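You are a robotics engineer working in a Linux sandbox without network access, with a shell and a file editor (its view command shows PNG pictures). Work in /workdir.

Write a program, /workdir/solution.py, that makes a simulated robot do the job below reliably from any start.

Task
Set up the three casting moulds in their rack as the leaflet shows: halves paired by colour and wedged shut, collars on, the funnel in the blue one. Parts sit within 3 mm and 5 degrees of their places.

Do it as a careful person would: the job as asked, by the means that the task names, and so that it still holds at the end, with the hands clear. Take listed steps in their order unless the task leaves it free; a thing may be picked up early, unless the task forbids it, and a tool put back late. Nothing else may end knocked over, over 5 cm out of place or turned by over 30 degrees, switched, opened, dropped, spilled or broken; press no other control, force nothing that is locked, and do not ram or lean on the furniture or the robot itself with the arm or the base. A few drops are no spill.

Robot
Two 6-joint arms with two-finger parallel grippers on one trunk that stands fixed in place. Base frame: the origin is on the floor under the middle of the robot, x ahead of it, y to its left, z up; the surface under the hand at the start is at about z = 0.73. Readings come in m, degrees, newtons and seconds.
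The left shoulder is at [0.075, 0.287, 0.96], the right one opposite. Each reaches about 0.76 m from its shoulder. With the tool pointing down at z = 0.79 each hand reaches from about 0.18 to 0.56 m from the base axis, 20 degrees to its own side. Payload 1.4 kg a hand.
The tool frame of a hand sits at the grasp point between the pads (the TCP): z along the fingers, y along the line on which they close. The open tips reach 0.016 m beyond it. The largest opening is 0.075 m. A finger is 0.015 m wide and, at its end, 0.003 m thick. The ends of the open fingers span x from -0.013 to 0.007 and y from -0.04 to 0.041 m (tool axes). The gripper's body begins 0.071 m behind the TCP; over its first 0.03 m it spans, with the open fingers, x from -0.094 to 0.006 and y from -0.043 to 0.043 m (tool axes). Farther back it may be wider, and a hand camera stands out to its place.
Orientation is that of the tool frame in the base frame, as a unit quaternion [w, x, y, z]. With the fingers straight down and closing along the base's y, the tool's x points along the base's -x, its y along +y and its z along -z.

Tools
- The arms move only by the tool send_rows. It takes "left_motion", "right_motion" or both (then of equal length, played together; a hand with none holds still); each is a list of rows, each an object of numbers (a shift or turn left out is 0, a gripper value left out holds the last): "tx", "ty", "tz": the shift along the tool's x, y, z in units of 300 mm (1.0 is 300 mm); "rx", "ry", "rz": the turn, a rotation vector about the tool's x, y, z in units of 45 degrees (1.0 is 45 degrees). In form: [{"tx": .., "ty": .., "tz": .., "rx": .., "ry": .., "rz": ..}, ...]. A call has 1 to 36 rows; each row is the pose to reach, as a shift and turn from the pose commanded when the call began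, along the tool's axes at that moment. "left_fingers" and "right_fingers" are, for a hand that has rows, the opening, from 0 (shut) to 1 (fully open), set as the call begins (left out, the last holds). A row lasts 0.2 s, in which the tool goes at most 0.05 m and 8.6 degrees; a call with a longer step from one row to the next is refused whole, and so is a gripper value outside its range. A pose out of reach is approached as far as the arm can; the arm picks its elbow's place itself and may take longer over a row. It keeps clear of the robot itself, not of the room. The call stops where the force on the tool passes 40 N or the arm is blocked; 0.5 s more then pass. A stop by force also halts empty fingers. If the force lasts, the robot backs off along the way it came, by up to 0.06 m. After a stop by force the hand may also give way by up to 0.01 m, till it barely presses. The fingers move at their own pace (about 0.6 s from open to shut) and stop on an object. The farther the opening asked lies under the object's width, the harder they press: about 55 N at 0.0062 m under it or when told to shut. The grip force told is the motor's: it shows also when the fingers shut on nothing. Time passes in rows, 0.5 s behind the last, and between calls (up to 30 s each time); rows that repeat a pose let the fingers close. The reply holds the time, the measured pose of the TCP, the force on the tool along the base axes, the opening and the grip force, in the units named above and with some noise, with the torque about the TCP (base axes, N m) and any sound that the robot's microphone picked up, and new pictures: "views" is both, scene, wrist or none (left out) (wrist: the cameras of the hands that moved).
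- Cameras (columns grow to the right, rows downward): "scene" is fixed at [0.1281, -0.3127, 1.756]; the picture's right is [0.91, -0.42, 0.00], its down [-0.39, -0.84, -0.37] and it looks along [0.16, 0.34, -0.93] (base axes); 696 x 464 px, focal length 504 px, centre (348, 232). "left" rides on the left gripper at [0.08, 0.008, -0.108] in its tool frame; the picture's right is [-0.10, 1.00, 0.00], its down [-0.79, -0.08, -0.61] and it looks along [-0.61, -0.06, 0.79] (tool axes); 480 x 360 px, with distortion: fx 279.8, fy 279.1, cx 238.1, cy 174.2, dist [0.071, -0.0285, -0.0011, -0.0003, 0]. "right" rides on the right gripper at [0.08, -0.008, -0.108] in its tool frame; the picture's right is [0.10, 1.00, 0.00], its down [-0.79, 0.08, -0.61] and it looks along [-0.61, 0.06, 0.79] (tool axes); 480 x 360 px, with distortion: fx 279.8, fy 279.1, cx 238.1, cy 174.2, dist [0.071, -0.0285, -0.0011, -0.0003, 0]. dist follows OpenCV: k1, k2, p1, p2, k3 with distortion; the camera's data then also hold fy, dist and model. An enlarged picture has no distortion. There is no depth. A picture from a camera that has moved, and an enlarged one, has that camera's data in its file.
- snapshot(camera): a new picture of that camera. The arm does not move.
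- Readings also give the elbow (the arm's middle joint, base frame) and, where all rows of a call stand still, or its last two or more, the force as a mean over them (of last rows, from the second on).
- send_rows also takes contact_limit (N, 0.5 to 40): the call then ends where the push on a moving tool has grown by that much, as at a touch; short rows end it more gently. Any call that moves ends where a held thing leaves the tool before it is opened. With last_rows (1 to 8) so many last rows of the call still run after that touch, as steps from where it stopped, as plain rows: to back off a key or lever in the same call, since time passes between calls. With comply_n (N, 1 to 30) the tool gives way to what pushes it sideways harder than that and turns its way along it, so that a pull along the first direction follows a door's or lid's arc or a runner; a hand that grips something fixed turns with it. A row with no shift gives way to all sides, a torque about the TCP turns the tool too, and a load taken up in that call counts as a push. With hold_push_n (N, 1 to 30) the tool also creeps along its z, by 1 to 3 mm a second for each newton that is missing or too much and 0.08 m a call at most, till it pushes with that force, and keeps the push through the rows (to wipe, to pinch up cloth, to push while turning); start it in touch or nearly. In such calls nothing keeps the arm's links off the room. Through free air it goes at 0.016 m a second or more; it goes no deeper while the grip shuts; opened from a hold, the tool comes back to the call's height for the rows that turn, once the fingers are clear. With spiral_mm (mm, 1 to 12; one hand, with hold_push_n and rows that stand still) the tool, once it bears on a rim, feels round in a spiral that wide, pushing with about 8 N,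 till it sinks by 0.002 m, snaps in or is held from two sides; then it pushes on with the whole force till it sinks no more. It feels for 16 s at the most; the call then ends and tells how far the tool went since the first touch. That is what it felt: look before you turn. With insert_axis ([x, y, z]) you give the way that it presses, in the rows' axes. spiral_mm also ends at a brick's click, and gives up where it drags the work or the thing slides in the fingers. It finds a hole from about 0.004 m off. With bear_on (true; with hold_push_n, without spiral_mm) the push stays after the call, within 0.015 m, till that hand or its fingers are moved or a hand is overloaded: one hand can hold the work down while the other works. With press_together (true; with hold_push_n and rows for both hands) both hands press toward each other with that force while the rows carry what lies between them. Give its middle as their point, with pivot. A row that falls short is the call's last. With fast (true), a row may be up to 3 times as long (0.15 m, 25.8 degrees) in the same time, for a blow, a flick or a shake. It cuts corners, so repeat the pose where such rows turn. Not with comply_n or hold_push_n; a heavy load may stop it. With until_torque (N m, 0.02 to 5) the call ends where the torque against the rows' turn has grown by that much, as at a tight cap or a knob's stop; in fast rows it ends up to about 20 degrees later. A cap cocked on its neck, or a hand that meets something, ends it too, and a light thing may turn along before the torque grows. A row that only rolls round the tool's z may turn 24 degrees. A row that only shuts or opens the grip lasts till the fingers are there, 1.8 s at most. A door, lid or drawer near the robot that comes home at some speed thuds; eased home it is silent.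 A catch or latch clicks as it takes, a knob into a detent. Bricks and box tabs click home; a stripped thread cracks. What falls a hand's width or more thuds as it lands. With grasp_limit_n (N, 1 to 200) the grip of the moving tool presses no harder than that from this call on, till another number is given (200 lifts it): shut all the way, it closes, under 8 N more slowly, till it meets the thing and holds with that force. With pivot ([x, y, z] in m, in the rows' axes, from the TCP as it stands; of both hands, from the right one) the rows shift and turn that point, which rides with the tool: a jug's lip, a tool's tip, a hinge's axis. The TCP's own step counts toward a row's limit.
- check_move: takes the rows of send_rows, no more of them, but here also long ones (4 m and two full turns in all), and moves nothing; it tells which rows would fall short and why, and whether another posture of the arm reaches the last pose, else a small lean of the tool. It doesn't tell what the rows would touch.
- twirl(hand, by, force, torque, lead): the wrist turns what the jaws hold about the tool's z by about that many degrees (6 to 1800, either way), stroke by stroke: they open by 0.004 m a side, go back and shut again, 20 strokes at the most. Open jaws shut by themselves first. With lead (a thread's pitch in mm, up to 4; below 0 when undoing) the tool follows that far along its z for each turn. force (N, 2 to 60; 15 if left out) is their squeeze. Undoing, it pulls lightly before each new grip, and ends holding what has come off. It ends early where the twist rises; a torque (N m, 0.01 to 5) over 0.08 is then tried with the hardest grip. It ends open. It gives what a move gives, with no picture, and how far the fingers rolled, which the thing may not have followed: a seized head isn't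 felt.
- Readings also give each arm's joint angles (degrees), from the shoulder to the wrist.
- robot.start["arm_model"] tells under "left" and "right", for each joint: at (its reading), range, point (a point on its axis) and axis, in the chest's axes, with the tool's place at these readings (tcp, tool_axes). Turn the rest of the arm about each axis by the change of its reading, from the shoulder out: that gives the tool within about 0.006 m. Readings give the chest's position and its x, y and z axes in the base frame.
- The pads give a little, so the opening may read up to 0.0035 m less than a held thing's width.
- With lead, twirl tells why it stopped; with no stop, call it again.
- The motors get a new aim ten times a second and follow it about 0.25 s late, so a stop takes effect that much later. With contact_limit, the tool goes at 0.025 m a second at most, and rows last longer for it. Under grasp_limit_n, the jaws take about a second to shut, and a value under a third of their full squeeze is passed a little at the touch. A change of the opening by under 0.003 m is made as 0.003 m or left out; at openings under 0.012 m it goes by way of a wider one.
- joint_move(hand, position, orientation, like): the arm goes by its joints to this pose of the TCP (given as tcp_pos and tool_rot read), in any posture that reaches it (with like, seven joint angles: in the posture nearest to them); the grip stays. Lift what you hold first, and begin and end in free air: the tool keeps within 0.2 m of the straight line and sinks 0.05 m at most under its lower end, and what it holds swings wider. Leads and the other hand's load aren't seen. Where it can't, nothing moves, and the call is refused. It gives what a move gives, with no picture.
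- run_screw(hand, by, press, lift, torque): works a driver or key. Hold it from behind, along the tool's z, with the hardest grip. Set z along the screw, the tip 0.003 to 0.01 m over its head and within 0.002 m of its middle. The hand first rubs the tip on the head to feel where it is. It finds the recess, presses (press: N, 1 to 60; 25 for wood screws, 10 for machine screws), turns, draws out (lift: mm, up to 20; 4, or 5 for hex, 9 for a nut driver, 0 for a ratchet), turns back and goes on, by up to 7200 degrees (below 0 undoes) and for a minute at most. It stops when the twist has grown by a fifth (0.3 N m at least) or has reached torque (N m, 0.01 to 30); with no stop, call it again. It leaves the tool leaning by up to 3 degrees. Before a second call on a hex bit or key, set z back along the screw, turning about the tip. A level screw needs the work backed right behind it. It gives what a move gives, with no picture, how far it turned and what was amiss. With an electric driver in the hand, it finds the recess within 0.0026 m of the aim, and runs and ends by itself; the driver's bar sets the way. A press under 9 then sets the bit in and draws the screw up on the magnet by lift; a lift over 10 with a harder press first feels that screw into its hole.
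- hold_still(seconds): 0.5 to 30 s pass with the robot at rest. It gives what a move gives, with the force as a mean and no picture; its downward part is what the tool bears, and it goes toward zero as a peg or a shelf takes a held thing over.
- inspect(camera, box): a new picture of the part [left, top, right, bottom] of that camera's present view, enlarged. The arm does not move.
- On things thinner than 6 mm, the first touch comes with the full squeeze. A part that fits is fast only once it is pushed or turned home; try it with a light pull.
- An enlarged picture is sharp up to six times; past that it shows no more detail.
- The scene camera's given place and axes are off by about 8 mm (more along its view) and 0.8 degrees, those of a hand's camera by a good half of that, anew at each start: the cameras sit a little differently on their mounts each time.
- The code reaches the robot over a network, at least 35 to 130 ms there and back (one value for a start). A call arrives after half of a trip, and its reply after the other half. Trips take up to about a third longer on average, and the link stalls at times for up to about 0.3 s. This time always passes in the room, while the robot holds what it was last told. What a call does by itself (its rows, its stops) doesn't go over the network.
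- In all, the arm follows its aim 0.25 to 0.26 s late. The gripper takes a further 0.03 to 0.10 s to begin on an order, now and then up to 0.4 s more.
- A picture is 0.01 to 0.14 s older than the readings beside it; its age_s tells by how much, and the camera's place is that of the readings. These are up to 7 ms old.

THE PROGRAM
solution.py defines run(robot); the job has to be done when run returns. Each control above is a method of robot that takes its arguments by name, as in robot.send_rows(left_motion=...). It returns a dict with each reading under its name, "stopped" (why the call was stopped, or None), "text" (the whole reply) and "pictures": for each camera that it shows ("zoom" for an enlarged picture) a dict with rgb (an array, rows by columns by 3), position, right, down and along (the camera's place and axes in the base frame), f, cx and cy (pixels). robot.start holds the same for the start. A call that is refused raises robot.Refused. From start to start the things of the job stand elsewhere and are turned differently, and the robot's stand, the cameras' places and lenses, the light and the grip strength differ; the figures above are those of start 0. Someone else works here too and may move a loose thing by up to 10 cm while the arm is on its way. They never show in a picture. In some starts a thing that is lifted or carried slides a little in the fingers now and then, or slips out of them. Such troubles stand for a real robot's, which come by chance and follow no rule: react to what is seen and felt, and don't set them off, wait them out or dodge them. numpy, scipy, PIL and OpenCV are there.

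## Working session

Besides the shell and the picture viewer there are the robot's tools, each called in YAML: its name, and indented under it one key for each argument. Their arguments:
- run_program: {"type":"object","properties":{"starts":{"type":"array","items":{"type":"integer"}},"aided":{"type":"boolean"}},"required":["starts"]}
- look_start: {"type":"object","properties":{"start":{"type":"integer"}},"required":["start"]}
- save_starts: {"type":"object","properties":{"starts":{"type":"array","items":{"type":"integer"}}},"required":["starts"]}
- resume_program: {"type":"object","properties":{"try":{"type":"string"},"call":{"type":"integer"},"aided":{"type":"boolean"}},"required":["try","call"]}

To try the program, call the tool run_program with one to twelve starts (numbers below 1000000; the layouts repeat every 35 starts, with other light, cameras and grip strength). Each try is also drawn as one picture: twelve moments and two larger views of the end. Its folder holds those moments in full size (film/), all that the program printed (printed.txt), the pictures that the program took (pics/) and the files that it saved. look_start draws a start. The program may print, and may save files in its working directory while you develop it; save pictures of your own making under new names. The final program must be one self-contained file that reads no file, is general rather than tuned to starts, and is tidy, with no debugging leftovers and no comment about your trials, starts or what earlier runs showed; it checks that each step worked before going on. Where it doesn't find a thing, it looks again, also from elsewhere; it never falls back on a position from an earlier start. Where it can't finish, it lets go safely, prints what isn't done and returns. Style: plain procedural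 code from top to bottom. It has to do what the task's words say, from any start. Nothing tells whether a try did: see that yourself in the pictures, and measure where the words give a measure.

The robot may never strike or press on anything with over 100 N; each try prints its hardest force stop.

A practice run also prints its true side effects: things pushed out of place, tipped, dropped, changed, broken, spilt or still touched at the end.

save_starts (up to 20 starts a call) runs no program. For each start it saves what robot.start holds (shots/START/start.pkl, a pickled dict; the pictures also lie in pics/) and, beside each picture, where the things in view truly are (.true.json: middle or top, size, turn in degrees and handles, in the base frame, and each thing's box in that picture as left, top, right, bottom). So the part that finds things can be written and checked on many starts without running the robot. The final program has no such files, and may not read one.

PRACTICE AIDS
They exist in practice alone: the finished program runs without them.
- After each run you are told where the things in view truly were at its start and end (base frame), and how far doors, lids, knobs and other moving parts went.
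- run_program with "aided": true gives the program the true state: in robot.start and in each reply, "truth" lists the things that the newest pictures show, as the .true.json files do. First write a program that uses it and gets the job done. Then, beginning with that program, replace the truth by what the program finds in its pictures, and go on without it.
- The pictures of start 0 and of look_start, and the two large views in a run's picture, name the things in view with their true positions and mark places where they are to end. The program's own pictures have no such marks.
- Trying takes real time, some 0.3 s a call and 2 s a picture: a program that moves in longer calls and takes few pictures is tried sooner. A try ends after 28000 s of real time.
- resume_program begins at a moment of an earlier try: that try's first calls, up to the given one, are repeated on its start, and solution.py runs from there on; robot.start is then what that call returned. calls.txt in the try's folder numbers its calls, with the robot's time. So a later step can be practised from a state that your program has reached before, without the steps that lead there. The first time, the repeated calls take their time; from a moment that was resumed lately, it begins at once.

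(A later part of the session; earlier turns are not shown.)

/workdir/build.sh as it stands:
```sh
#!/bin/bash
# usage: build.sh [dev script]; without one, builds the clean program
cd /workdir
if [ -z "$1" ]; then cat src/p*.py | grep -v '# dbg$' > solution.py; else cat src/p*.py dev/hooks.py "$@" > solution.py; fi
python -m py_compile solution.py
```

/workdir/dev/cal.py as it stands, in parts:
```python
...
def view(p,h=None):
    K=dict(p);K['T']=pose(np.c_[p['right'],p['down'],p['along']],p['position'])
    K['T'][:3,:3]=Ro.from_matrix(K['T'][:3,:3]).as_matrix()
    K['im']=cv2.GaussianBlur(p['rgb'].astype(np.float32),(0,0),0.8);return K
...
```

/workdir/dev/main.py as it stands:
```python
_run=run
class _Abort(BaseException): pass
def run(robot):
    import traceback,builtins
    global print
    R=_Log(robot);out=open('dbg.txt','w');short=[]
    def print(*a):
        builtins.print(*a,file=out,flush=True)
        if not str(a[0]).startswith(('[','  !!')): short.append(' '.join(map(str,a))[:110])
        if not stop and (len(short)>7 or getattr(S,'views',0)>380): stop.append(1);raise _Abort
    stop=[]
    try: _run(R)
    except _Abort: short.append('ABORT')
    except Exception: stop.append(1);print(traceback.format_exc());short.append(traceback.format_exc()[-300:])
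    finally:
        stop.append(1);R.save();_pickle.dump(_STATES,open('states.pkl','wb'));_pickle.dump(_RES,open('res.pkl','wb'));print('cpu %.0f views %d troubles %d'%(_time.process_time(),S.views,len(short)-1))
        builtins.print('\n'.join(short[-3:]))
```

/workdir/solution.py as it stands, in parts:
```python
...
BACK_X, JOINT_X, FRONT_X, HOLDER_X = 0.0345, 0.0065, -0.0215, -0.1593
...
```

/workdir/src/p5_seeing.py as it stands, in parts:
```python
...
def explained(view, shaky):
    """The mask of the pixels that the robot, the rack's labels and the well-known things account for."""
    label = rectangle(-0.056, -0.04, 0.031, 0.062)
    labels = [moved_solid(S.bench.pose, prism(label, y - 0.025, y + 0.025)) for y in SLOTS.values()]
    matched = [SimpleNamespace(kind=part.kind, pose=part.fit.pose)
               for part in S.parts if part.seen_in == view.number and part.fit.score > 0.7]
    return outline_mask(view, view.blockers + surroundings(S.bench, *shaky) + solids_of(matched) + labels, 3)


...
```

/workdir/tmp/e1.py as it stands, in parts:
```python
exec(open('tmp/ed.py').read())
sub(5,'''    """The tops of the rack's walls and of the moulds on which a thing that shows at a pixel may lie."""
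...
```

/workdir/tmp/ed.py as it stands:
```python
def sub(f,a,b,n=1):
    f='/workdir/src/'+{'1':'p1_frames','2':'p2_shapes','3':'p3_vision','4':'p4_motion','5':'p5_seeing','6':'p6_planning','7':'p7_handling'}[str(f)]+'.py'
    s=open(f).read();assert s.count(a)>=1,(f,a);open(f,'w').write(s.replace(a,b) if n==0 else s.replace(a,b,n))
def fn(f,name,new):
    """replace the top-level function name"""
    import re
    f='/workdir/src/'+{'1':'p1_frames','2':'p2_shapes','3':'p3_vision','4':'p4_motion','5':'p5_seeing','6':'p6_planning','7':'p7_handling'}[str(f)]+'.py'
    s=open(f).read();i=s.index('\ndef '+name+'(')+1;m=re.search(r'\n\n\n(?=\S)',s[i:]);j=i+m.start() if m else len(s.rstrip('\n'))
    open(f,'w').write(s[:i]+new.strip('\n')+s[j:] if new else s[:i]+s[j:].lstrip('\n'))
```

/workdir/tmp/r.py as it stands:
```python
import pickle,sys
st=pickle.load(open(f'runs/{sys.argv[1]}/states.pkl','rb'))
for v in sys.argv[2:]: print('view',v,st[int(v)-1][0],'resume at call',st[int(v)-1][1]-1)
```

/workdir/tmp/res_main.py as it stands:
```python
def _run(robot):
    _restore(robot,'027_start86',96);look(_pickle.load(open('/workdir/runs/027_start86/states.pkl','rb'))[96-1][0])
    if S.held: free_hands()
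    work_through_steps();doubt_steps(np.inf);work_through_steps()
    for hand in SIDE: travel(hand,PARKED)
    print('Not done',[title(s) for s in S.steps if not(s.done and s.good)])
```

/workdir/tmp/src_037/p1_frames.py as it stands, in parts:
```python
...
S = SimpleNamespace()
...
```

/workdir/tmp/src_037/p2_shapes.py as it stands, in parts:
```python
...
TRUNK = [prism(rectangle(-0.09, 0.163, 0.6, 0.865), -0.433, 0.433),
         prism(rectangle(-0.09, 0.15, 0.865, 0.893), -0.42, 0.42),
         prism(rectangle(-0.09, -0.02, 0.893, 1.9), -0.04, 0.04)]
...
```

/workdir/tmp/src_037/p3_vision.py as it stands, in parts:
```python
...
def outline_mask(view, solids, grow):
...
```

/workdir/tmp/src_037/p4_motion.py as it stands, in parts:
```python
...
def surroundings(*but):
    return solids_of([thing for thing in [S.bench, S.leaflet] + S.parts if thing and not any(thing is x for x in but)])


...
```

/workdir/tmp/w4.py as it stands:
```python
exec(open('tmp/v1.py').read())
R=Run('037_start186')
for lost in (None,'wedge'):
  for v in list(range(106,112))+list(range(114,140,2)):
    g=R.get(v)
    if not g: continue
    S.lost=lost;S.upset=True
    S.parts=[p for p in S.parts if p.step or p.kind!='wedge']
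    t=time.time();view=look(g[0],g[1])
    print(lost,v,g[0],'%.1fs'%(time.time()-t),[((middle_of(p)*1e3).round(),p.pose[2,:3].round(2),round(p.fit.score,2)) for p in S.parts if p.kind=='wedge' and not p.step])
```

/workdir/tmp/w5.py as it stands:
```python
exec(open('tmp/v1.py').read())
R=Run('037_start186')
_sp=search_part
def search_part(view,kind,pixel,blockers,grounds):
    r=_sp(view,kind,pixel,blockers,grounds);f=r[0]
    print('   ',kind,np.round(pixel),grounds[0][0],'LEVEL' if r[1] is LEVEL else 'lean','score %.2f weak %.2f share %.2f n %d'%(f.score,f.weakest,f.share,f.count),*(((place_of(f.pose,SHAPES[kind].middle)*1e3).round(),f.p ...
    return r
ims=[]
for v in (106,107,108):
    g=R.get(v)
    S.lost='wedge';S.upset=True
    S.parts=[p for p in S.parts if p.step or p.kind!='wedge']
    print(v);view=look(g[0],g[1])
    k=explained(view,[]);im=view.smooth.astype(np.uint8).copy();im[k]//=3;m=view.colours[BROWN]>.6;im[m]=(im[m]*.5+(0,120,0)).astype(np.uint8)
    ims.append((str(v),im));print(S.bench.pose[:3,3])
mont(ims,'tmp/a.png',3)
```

View /workdir/tmp/a.png

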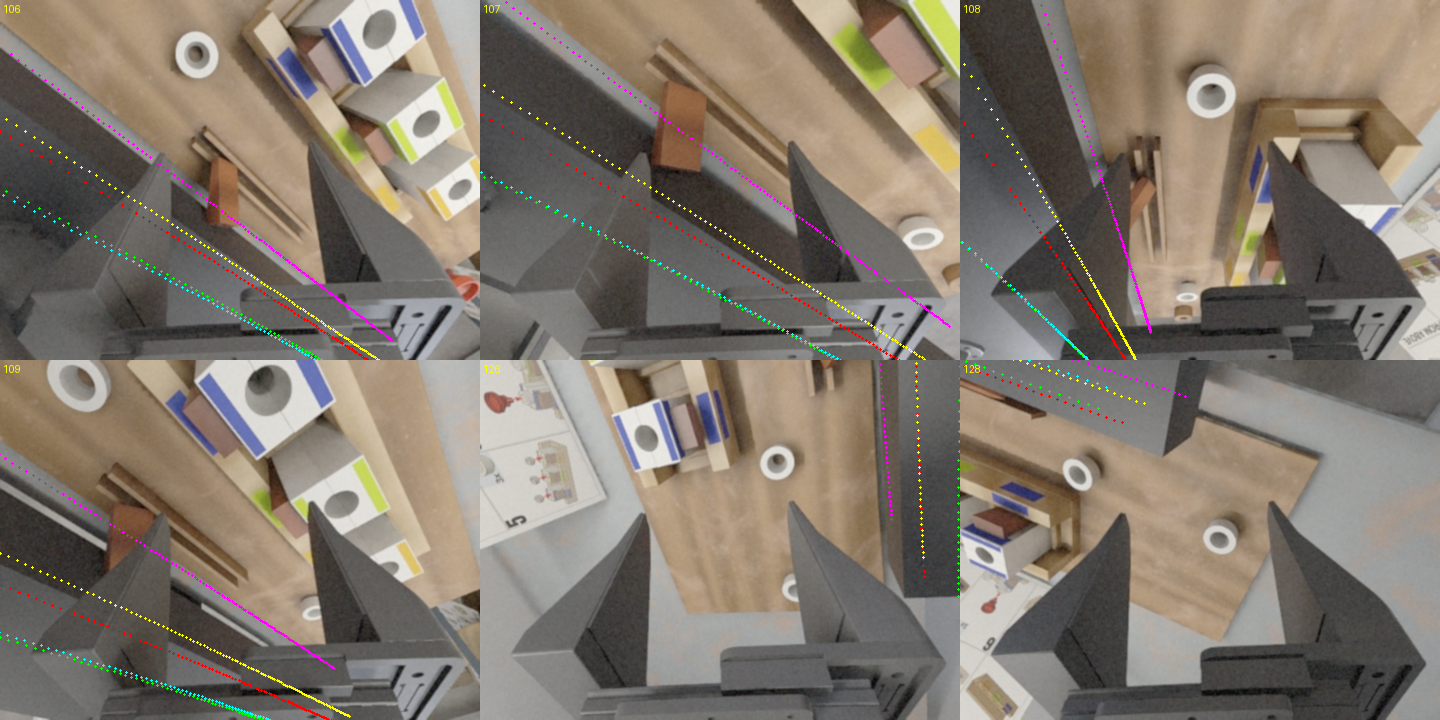

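```bash
cd /workdir && cat > tmp/e2.py <<'E'
exec(open('tmp/ed.py').read())
sub(5,'''    """The mask of the pixels that the robot, the rack's labels and the well-known things account for."""
''','''    """The mask of the pixels that the robot, the rack's labels and the well-known things account for.
    A part that is lost may lean on the robot's trunk, and show in front of it."""
    robot = view.blockers[:-len(TRUNK)] if S.lost else view.blockers
''')
sub(5,"outline_mask(view, view.blockers + surroundings(S.bench, *shaky)","outline_mask(view, robot + surroundings(S.bench, *shaky)")
E
python tmp/e2.py; sed -i 's/for v in (106,107,108):/for v in (106,107,109):/' tmp/w5.py; python tmp/w5.py | grep -v "collar\|half"; sed -i "s/for lost in (None,'wedge')/for lost in ('wedge',)/; s/list(range(114,140,2))/list(range(114,240,3))/" tmp/w4.py; python tmp/w4.py | grep -v '\[\]'
```

```text
106
    funnel [210. 219.] 0.02 LEVEL score 0.21 weak 0.27 share 0.22 n 28 [143. 150. 747.] [-0.91 -0.    0.41]
    wedge [210. 219.] 0.02 lean score 0.54 weak 0.25 share 0.92 n 110 [198. 170. 779.] [-0.43 -0.19  0.88]
    funnel [212. 201.] 0.02 LEVEL score 0.10 weak 0.16 share 0.29 n 49 [158. 144. 747.] [-0.91 -0.    0.41]
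    funnel [212. 201.] 0.024 LEVEL score 0.18 weak 0.29 share 0.93 n 113 [179. 163. 783.] [-0.91  0.    0.41]
    wedge [212. 201.] 0.02 lean score 0.76 weak 0.52 share 0.92 n 44 [189. 176. 778.] [0.06 0.15 0.99]
    wedge [212. 201.] 0.024 lean score 0.57 weak 0.33 share 0.94 n 63 [189. 174. 805.] [0.02 0.59 0.81]
    wedge [232. 186.] 0.02 lean score 0.70 weak 0.29 share 0.85 n 41 [211. 183. 779.] [-0.09  0.19  0.98]
    wedge [232. 186.] 0.024 lean score 0.60 weak 0.19 share 1.00 n 84 [215. 196. 801.] [-0.02  0.11  0.99]
[0.375  0.1163 0.7404]
107
    funnel [176. 152.] 0.02 LEVEL score 0.00 weak 0.00 share 0.00 n 0
    wedge [176. 152.] 0.02 lean score 0.71 weak 0.47 share 0.59 n 33 [154. 183. 769.] [-0.07  0.57 -0.82]
    wedge [206. 124.] 0.02 lean score 0.62 weak 0.38 share 0.82 n 96 [189. 173. 782.] [-0.41  0.41 -0.81]
    wedge [206. 124.] 0.024 LEVEL score 0.55 weak 0.53 share 1.00 n 72 [195. 178. 792.] [-0.82 -0.    0.57]
[0.375  0.1163 0.7404]
109
    wedge [124. 164.] 0.02 lean score 0.71 weak 0.41 share 0.36 n 42 [179. 171. 765.] [-0.85 -0.48  0.22]
    wedge [124. 164.] 0.024 lean score 0.73 weak 0.69 share 0.50 n 36 [191. 175. 781.] [ 0.88 -0.09  0.47]
    wedge [185. 163.] 0.02 lean score 0.55 weak 0.29 share 0.69 n 83 [219. 159. 767.] [-0.85  0.04  0.53]
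    wedge [185. 163.] 0.024 lean score 0.45 weak 0.24 share 0.82 n 99 [233. 175. 791.] [-0.85  0.    0.52]
    wedge [136. 122.] 0.02 lean score 0.44 weak 0.25 share 0.81 n 29 [221. 197. 772.] [0.48 0.08 0.87]
    wedge [136. 122.] 0.024 lean score 0.65 weak 0.34 share 1.00 n 45 [225. 211. 799.] [ 0.02 -0.88 -0.48]
    wedge [155. 139.] 0.02 LEVEL score 0.00 weak 0.00 share 0.00 n 0
    wedge [155. 139.] 0.024 LEVEL score 0.59 weak 0.43 share 0.85 n 57 [200. 179. 768.] [ 0.99 -0.    0.16]
    wedge [214. 205.] 0.02 lean score 0.32 weak 0.32 share 0.75 n 36 [213. 113. 777.] [-0.55 -0.14 -0.83]
    wedge [214. 205.] 0.024 lean score 0.46 weak 0.39 share 0.94 n 45 [239. 130. 785.] [0.5  0.86 0.03]
[0.375  0.1163 0.7405]
wedge 106 left 13.3s [(array([189., 176., 778.]), array([0.06, 0.15, 0.99]), np.float64(0.76))]
wedge 107 left 6.0s [(array([154., 183., 769.]), array([-0.07,  0.57, -0.82]), np.float64(0.71))]
wedge 108 left 13.7s [(array([229., 230., 798.]), array([-0.02, -0.9 , -0.43]), np.float64(0.73))]
wedge 109 left 14.3s [(array([200., 179., 768.]), array([ 0.99, -0.  ,  0.16]), np.float64(0.59))]
wedge 110 left 9.4s [(array([186., 127., 760.]), array([-0., -1.,  0.]), np.float64(0.81))]
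wedge 180 right 7.9s [(array([204., 182., 799.]), array([-0.72, -0.29,  0.63]), np.float64(0.63))]
wedge 222 left 16.5s [(array([201., 182., 797.]), array([-0.75, -0.15,  0.64]), np.float64(0.69))]
wedge 225 left 9.0s [(array([321., 211., 830.]), array([-0.82,  0.  ,  0.57]), np.float64(0.91))]
```

```bash
cd /workdir && cat res.sh; ls dev; cat dev/resume*.py 2>/dev/null | head -60; sed -n 372,380p runs/037_start186/calls.txt | cut -c1-120
```

```text
#!/bin/bash
# usage: res.sh run view : builds a program that carries on from that view's state
cd /workdir
cat > tmp/res_main.py <<F
def _run(robot):
    _restore(robot,'$1',$2);look(_pickle.load(open('/workdir/runs/$1/states.pkl','rb'))[$2-1][0])
    if S.held: free_hands()
    work_through_steps();doubt_steps(np.inf);work_through_steps()
    for hand in SIDE: travel(hand,PARKED)
    print('Not done',[title(s) for s in S.steps if not(s.done and s.good)])
F
./build.sh dev/resume.py dev/main.py tmp/res_main.py; python tmp/r.py $1 $2
base0.py
cal.py
drops.py
e1.py
e2.py
e3.py
e4.py
e5.py
e6.py
e7.py
e8.py
hooks.py
lib.py
main.py
main_long.py
mont.py
resume.py
def _restore(robot,run,v):
    """state before look v of an earlier try; resume at the call number printed by tmp/r.py"""
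    h,i,x=_pickle.load(open(f'/workdir/runs/{run}/states.pkl','rb'))[v-1]
    S.__dict__.update(_pickle.loads(x));S.robot=robot;S.last_view={};S.finger_mask={};S.views=0
    for k,s in enumerate(S.steps): s.layer=min(k//3,4)
    for p in S.parts:
        p.seen_in=-1;vars(p).setdefault('drags',0)
    S.penalties={k:np.zeros(2*len(g.tools)) for k,g in GRASPS.items()};vars(S).setdefault('force',{})
    for hand in SIDE:
        pic=robot.snapshot(camera=hand)['pictures'][hand];o=S.opening[hand];S.opening[hand]=OPEN;view=hand_view(hand,pic);S.opening[hand]=o
        S.last_view[hand]=view;S.finger_mask[hand]=outline_mask(view,view.blockers[:-len(TRUNK)],20)
372 632.4 s snapshot
373 637.0 s send_rows
374 637.1 s snapshot
375 639.9 s send_rows
376 640.2 s snapshot
377 643.9 s send_rows
378 644.0 s snapshot
379 648.0 s send_rows
380 648.1 s snapshot
```

```bash
cd /workdir && ./res.sh 037_start186 106
```

```text
view 106 left resume at call 371
```

resume_program:
  try: "037_start186"
  call: 371
  aided: true

```text
start 186: the program ran to its end; ended at 1207 s after 296 calls; force stops 0; side effects: none; picture: runs/038_start186/film.png
truly, at the start (base frame, m): blue-striped mould half middle [0.281, 0.39, 0.784], turned 24.0 degrees; blue-striped mould half middle [0.325, -0.072, 0.784], turned 118.0 degrees; wooden wedge middle [0.206, 0.205, 0.777], turned -90.0 degrees; pouring collar middle [0.275, 0.488, 0.755], turned 92.0 degrees; green-striped mould half middle [0.341, 0.501, 0.784], turned 71.0 degrees; green-striped mould half middle [0.447, -0.166, 0.784], turned -4.0 degrees; wooden wedge middle [0.206, 0.13, 0.777], turned -90.0 degrees; pouring collar middle [0.266, 0.299, 0.755], turned -64.0 degrees; yellow-striped mould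 half middle [0.267, 0.219, 0.784], turned 87.0 degrees; yellow-striped mould half middle [0.474, -0.095, 0.784], turned 96.0 degrees; wooden wedge middle [0.206, 0.055, 0.777], turned -90.0 degrees; pouring collar middle [0.255, -0.11, 0.755], turned -90.0 degrees; slip funnel middle [0.33, -0.253, 0.772], turned -85.0 degrees; casting rack middle [0.369, 0.13, 0.777], turned -90.0 degrees; casting mould board middle [0.325, 0.13, 0.748], turned -90.0 degrees; casting mould leaflet middle [0.648, 0.091, 0.863], turned -90.0 degrees
truly, at the end (base frame, m): blue-striped mould half middle [0.363, 0.23, 0.804], turned 90.0 degrees; blue-striped mould half middle [0.388, 0.229, 0.804], turned -90.0 degrees; wooden wedge middle [0.338, 0.03, 0.8], turned -90.0 degrees; pouring collar middle [0.376, 0.129, 0.852], turned 16.0 degrees; green-striped mould half middle [0.363, 0.13, 0.804], turned 90.0 degrees; green-striped mould half middle [0.388, 0.129, 0.804], turned -90.0 degrees; wooden wedge middle [0.338, 0.131, 0.801], turned -90.0 degrees; pouring collar middle [0.376, 0.229, 0.852], turned -47.0 degrees; yellow-striped mould half middle [0.388, 0.029, 0.804], turned -90.0 degrees; yellow-striped mould half middle [0.363, 0.03, 0.804], turned 90.0 degrees; wooden wedge middle [0.338, 0.23, 0.801], turned -90.0 degrees; pouring collar middle [0.375, 0.03, 0.852], turned -126.0 degrees; slip funnel middle [0.377, 0.229, 0.875], turned -25.0 degrees
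wedge of the yellow mould: the right arm stopped short (out of reach)
Not done []
cpu 192 views 95 troubles 1
```

```bash
cd /workdir && head -30 runs/038_start186/dbg.txt | cut -c1-170; ./build.sh && awk 'length>120' solution.py | wc -l; grep -c "dbg" solution.py; python -m pyflakes solution.py 2>/dev/null | head; cp solution.py tmp/solution_039.py; diff -r src tmp/src_037
```

```text
[40 v17] wedge yellow right VIA (23.0 -71.4 111.9) cost 18.5 from (-156.5 74.2 33.2) w40 tilt 24>39
[42 v18]   pick 0.035 seen 0.84 (-1.3 0.9 -1.2) 0.8deg gap 11.1
[46 v19]   pick 0.0 seen 0.81 (-0.7 1.2 -1.6) 0.9deg gap 12.0
  !! 47 None ["right hand out of reach, approached as far as the arm can: row 1 (row 1: the arm would meet the robot's body; short by 0.003 m and 0.0 degrees)"]
wedge of the yellow mould: the right arm stopped short (out of reach)
[48 v19] wedge yellow left VIA (29.8 -123.3 111.9) cost 19.0 from (-157.6 74.9 32.9) w40 tilt 31>27
[53 v20]   pick 0.035 seen 0.81 (-1.5 -2.9 -1.0) 0.4deg gap 6.6
[56 v21]   pick 0.0 seen 0.75 (-0.9 -2.9 -0.7) 0.7deg gap 5.4
[60 v21]   grip 39.5 of 40.0, 28N res (-0.7 1.5 1.8)
[68 v24]   lined 0.6deg (1.3 -0.9 0.7) res (-0.7 0.8 1.0) held 0.90 n79 bench
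[71 v25]   lowered 1.4deg (-2.0 -0.1 -1.0) res (1.7 -1.3 3.9) F [-0.9, -0.4, 3.5] held 0.89
[76 v26] wedge yellow left VIA (-155.5 -75.0 0.0) cost 11.3 from (31.1 -122.7 112.6) w40 tilt 69>12
[78 v27]   pick 0.035 UNSEEN (0.0 -0.0 -0.1) 0.0deg gap 6.0
[81 v28]   pick 0.0 seen 0.70 (-1.3 1.5 0.5) 0.4deg gap 4.7
[85 v28]   grip 39.2 of 40.0, 29N res (-0.5 2.2 -1.1)
[93 v31]   lined 0.2deg (-1.8 -0.4 -2.4) res (1.3 -0.9 1.5) held 0.94 n78 bench
[95 v32]   lined 0.3deg (-1.3 -1.3 -1.3) res (0.7 0.7 0.7) held 0.94 n74 bench
[99 v33]   lowered 1.1deg (-2.5 -1.0 -0.9) res (0.9 -1.0 5.6) F [0.7, -1.1, 5.7] held 0.79
[104 v34] wedge yellow right final cost 4.0 from (-155.5 -75.0 0.0) w40 tilt 0>0
[107 v35]   pick 0.035 seen 0.71 (5.7 2.1 0.1) 1.6deg gap 6.3
[110 v36]   pick 0.0 seen 0.81 (4.3 2.1 3.1) 1.0deg gap 10.3
[114 v36]   grip 39.2 of 40.0, 30N res (-1.1 -0.1 0.3)
[122 v39]   lined 0.8deg (-0.1 1.3 1.5) res (-0.9 -1.2 -1.9) held 0.93 n68 bench
[124 v40]   lined 0.1deg (-0.3 -0.9 -1.5) res (0.3 0.7 1.5) held 0.92 n68 bench
[127 v41]   lowered 0.8deg (0.5 -0.7 -0.1) res (-0.8 -0.5 0.3) F [1.0, 2.1, 1.4] held 0.83
[132 v42]   CHECK wedge y (-0.3 -1.9 3.7) (3.0 -0.1 -0.1) e0.86 u0.91 s0.58 n43 TRUE (-0.5 -1.0 3.0) 6
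[134 v43]   CHECK wedge y (-0.3 -1.5 2.2) (4.8 0.2 -0.1) e0.80 u0.62 s0.86 n39 TRUE (-0.5 -1.0 3.0) 6
[136 v44]   CHECK wedge y (-0.3 -1.5 2.2) (4.8 0.2 -0.1) e0.80 u0.62 UNSEEN m0 TRUE (-0.5 -1.0 3.0) 6
[138 v45]   CHECK wedge y (-0.1 -1.1 2.3) (5.6 -0.1 0.0) e0.93 u0.54 s0.87 n14 TRUE (-0.5 -1.0 3.0) 6
[144 v46]   pressed 4 res (-1.5 -1.4 1.5) F [0.4, 1.1, 5.0]
0
0
diff -r src/p5_seeing.py tmp/src_037/p5_seeing.py
179,181c179,180
<     """The tops of the rack's walls, the rails and the moulds on which a thing that shows at a pixel may lie."""
<     ledges = [(0.07, (BACK_X, 0.056, -0.155, 0.155)), (0.062, (-0.056, -0.0355, -0.155, 0.155)),
<               (0.024, (-0.18, -0.14, -0.11, 0.11))]
---
>     """The tops of the rack's walls and of the moulds on which a thing that shows at a pixel may lie."""
>     ledges = [(0.07, (BACK_X, 0.056, -0.155, 0.155)), (0.062, (-0.056, -0.0355, -0.155, 0.155))]
285,287c284
<     """The mask of the pixels that the robot, the rack's labels and the well-known things account for.
<     A part that is lost may lean on the robot's trunk, and show in front of it."""
<     robot = view.blockers[:-len(TRUNK)] if S.lost else view.blockers
---
>     """The mask of the pixels that the robot, the rack's labels and the well-known things account for."""
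292c289
<     return outline_mask(view, robot + surroundings(S.bench, *shaky) + solids_of(matched) + labels, 3)
---
>     return outline_mask(view, view.blockers + surroundings(S.bench, *shaky) + solids_of(matched) + labels, 3)
diff -r src/p7_handling.py tmp/src_037/p7_handling.py
133,139d132
< def check_base(step):
<     """It is a Trouble if a part that a step builds on has turned out to be elsewhere."""
<     for other in S.steps:
<         if other.colour == step.colour and other.layer < step.layer and other.part is None:
<             raise Trouble(f"the {other.name} is not in its place")
< 
< 
141,144c134
<     view = check_hold(move.hand)
<     if step:
<         check_base(step)
<     return seat_in_view(view, step, move.end)
---
>     return seat_in_view(check_hold(move.hand), step, move.end)
324d313
<     check_base(step)
378,379c367
<     """Opens a step again whose part is misplaced or is found elsewhere; False if there is no way to do better.
<     A pull on a wedge that has been pressed home may drag the rack along, so that is risked only if it is far off."""
---
>     """Opens a step again whose part is misplaced or is found elsewhere; False if there is no way to do better."""
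385,387c373,374
<     elif part and step.redone < 4 and (not step.presses or misplacement(step)[0].max() > 1.5):
<         if np.isfinite(plan_move(part, goal_of(step), True).cost):
<             reopen(step)
---
>     elif part and step.redone < 4 and np.isfinite(plan_move(part, goal_of(step), True).cost):
>         reopen(step)
```

```bash
cd /workdir && cat > tmp/e3.py <<'E'
exec(open('tmp/ed.py').read())
sub(5,'''    ledges = [(0.07, (BACK_X, 0.056, -0.155, 0.155)), (0.062, (-0.056, -0.0355, -0.155, 0.155)),
              (0.024, (-0.18, -0.14, -0.11, 0.11))]
''','''    ledges = [(0.07, (BACK_X, 0.056, -0.155, 0.155)), (0.062, (-0.056, -0.0355, -0.155, 0.155))]
    ledges += [(0.024, (-0.18, -0.14, -0.11, 0.11))] if S.lost else []
''')
E
python tmp/e3.py && ./build.sh && cp solution.py tmp/solution_039.py && cp -r src tmp/src_039 && sed -n 1,40p solution.py && grep -n "open(\|pickle\|import" solution.py
```

```text
"""Set up the three casting moulds in their rack, in the order of the leaflet.

Lengths are in metres and angles in degrees.  A pose is a 4 x 4 matrix in the base frame.
The bench frame lies on the board under the middle of the rack, x towards its back wall.

Every thing is found by fitting the edges of its shape to the pictures of the hand cameras.
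The rack, seen again and again, also calibrates the arms.  All that is known is kept in S.
"""
import heapq
from functools import lru_cache
from types import SimpleNamespace

import cv2
import numpy as np
from scipy.spatial import ConvexHull
from scipy.spatial.transform import Rotation

S = SimpleNamespace()


# ---------------------------------------------------------------- frames

def turn(axis, degrees):
    angle = np.radians(np.asarray(degrees, float))
    i, j = {"x": (1, 2), "y": (2, 0), "z": (0, 1)}[axis]
    pose = np.broadcast_to(np.eye(4), angle.shape + (4, 4)).copy()
    pose[..., i, i] = pose[..., j, j] = np.cos(angle)
    pose[..., j, i], pose[..., i, j] = np.sin(angle), -np.sin(angle)
    return pose


def shift(x=0.0, y=0.0, z=0.0):
    offset = np.stack(np.broadcast_arrays(x, y, z), -1)
    pose = np.broadcast_to(np.eye(4), offset.shape[:-1] + (4, 4)).copy()
    pose[..., :3, 3] = offset
    return pose


def inverse(pose):
    result = pose.copy()
9:import heapq
10:from functools import lru_cache
11:from types import SimpleNamespace
13:import cv2
14:import numpy as np
15:from scipy.spatial import ConvexHull
16:from scipy.spatial.transform import Rotation
1308:            reopen(part.step)
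1760:def reopen(step):
2211:            reopen(step)
```

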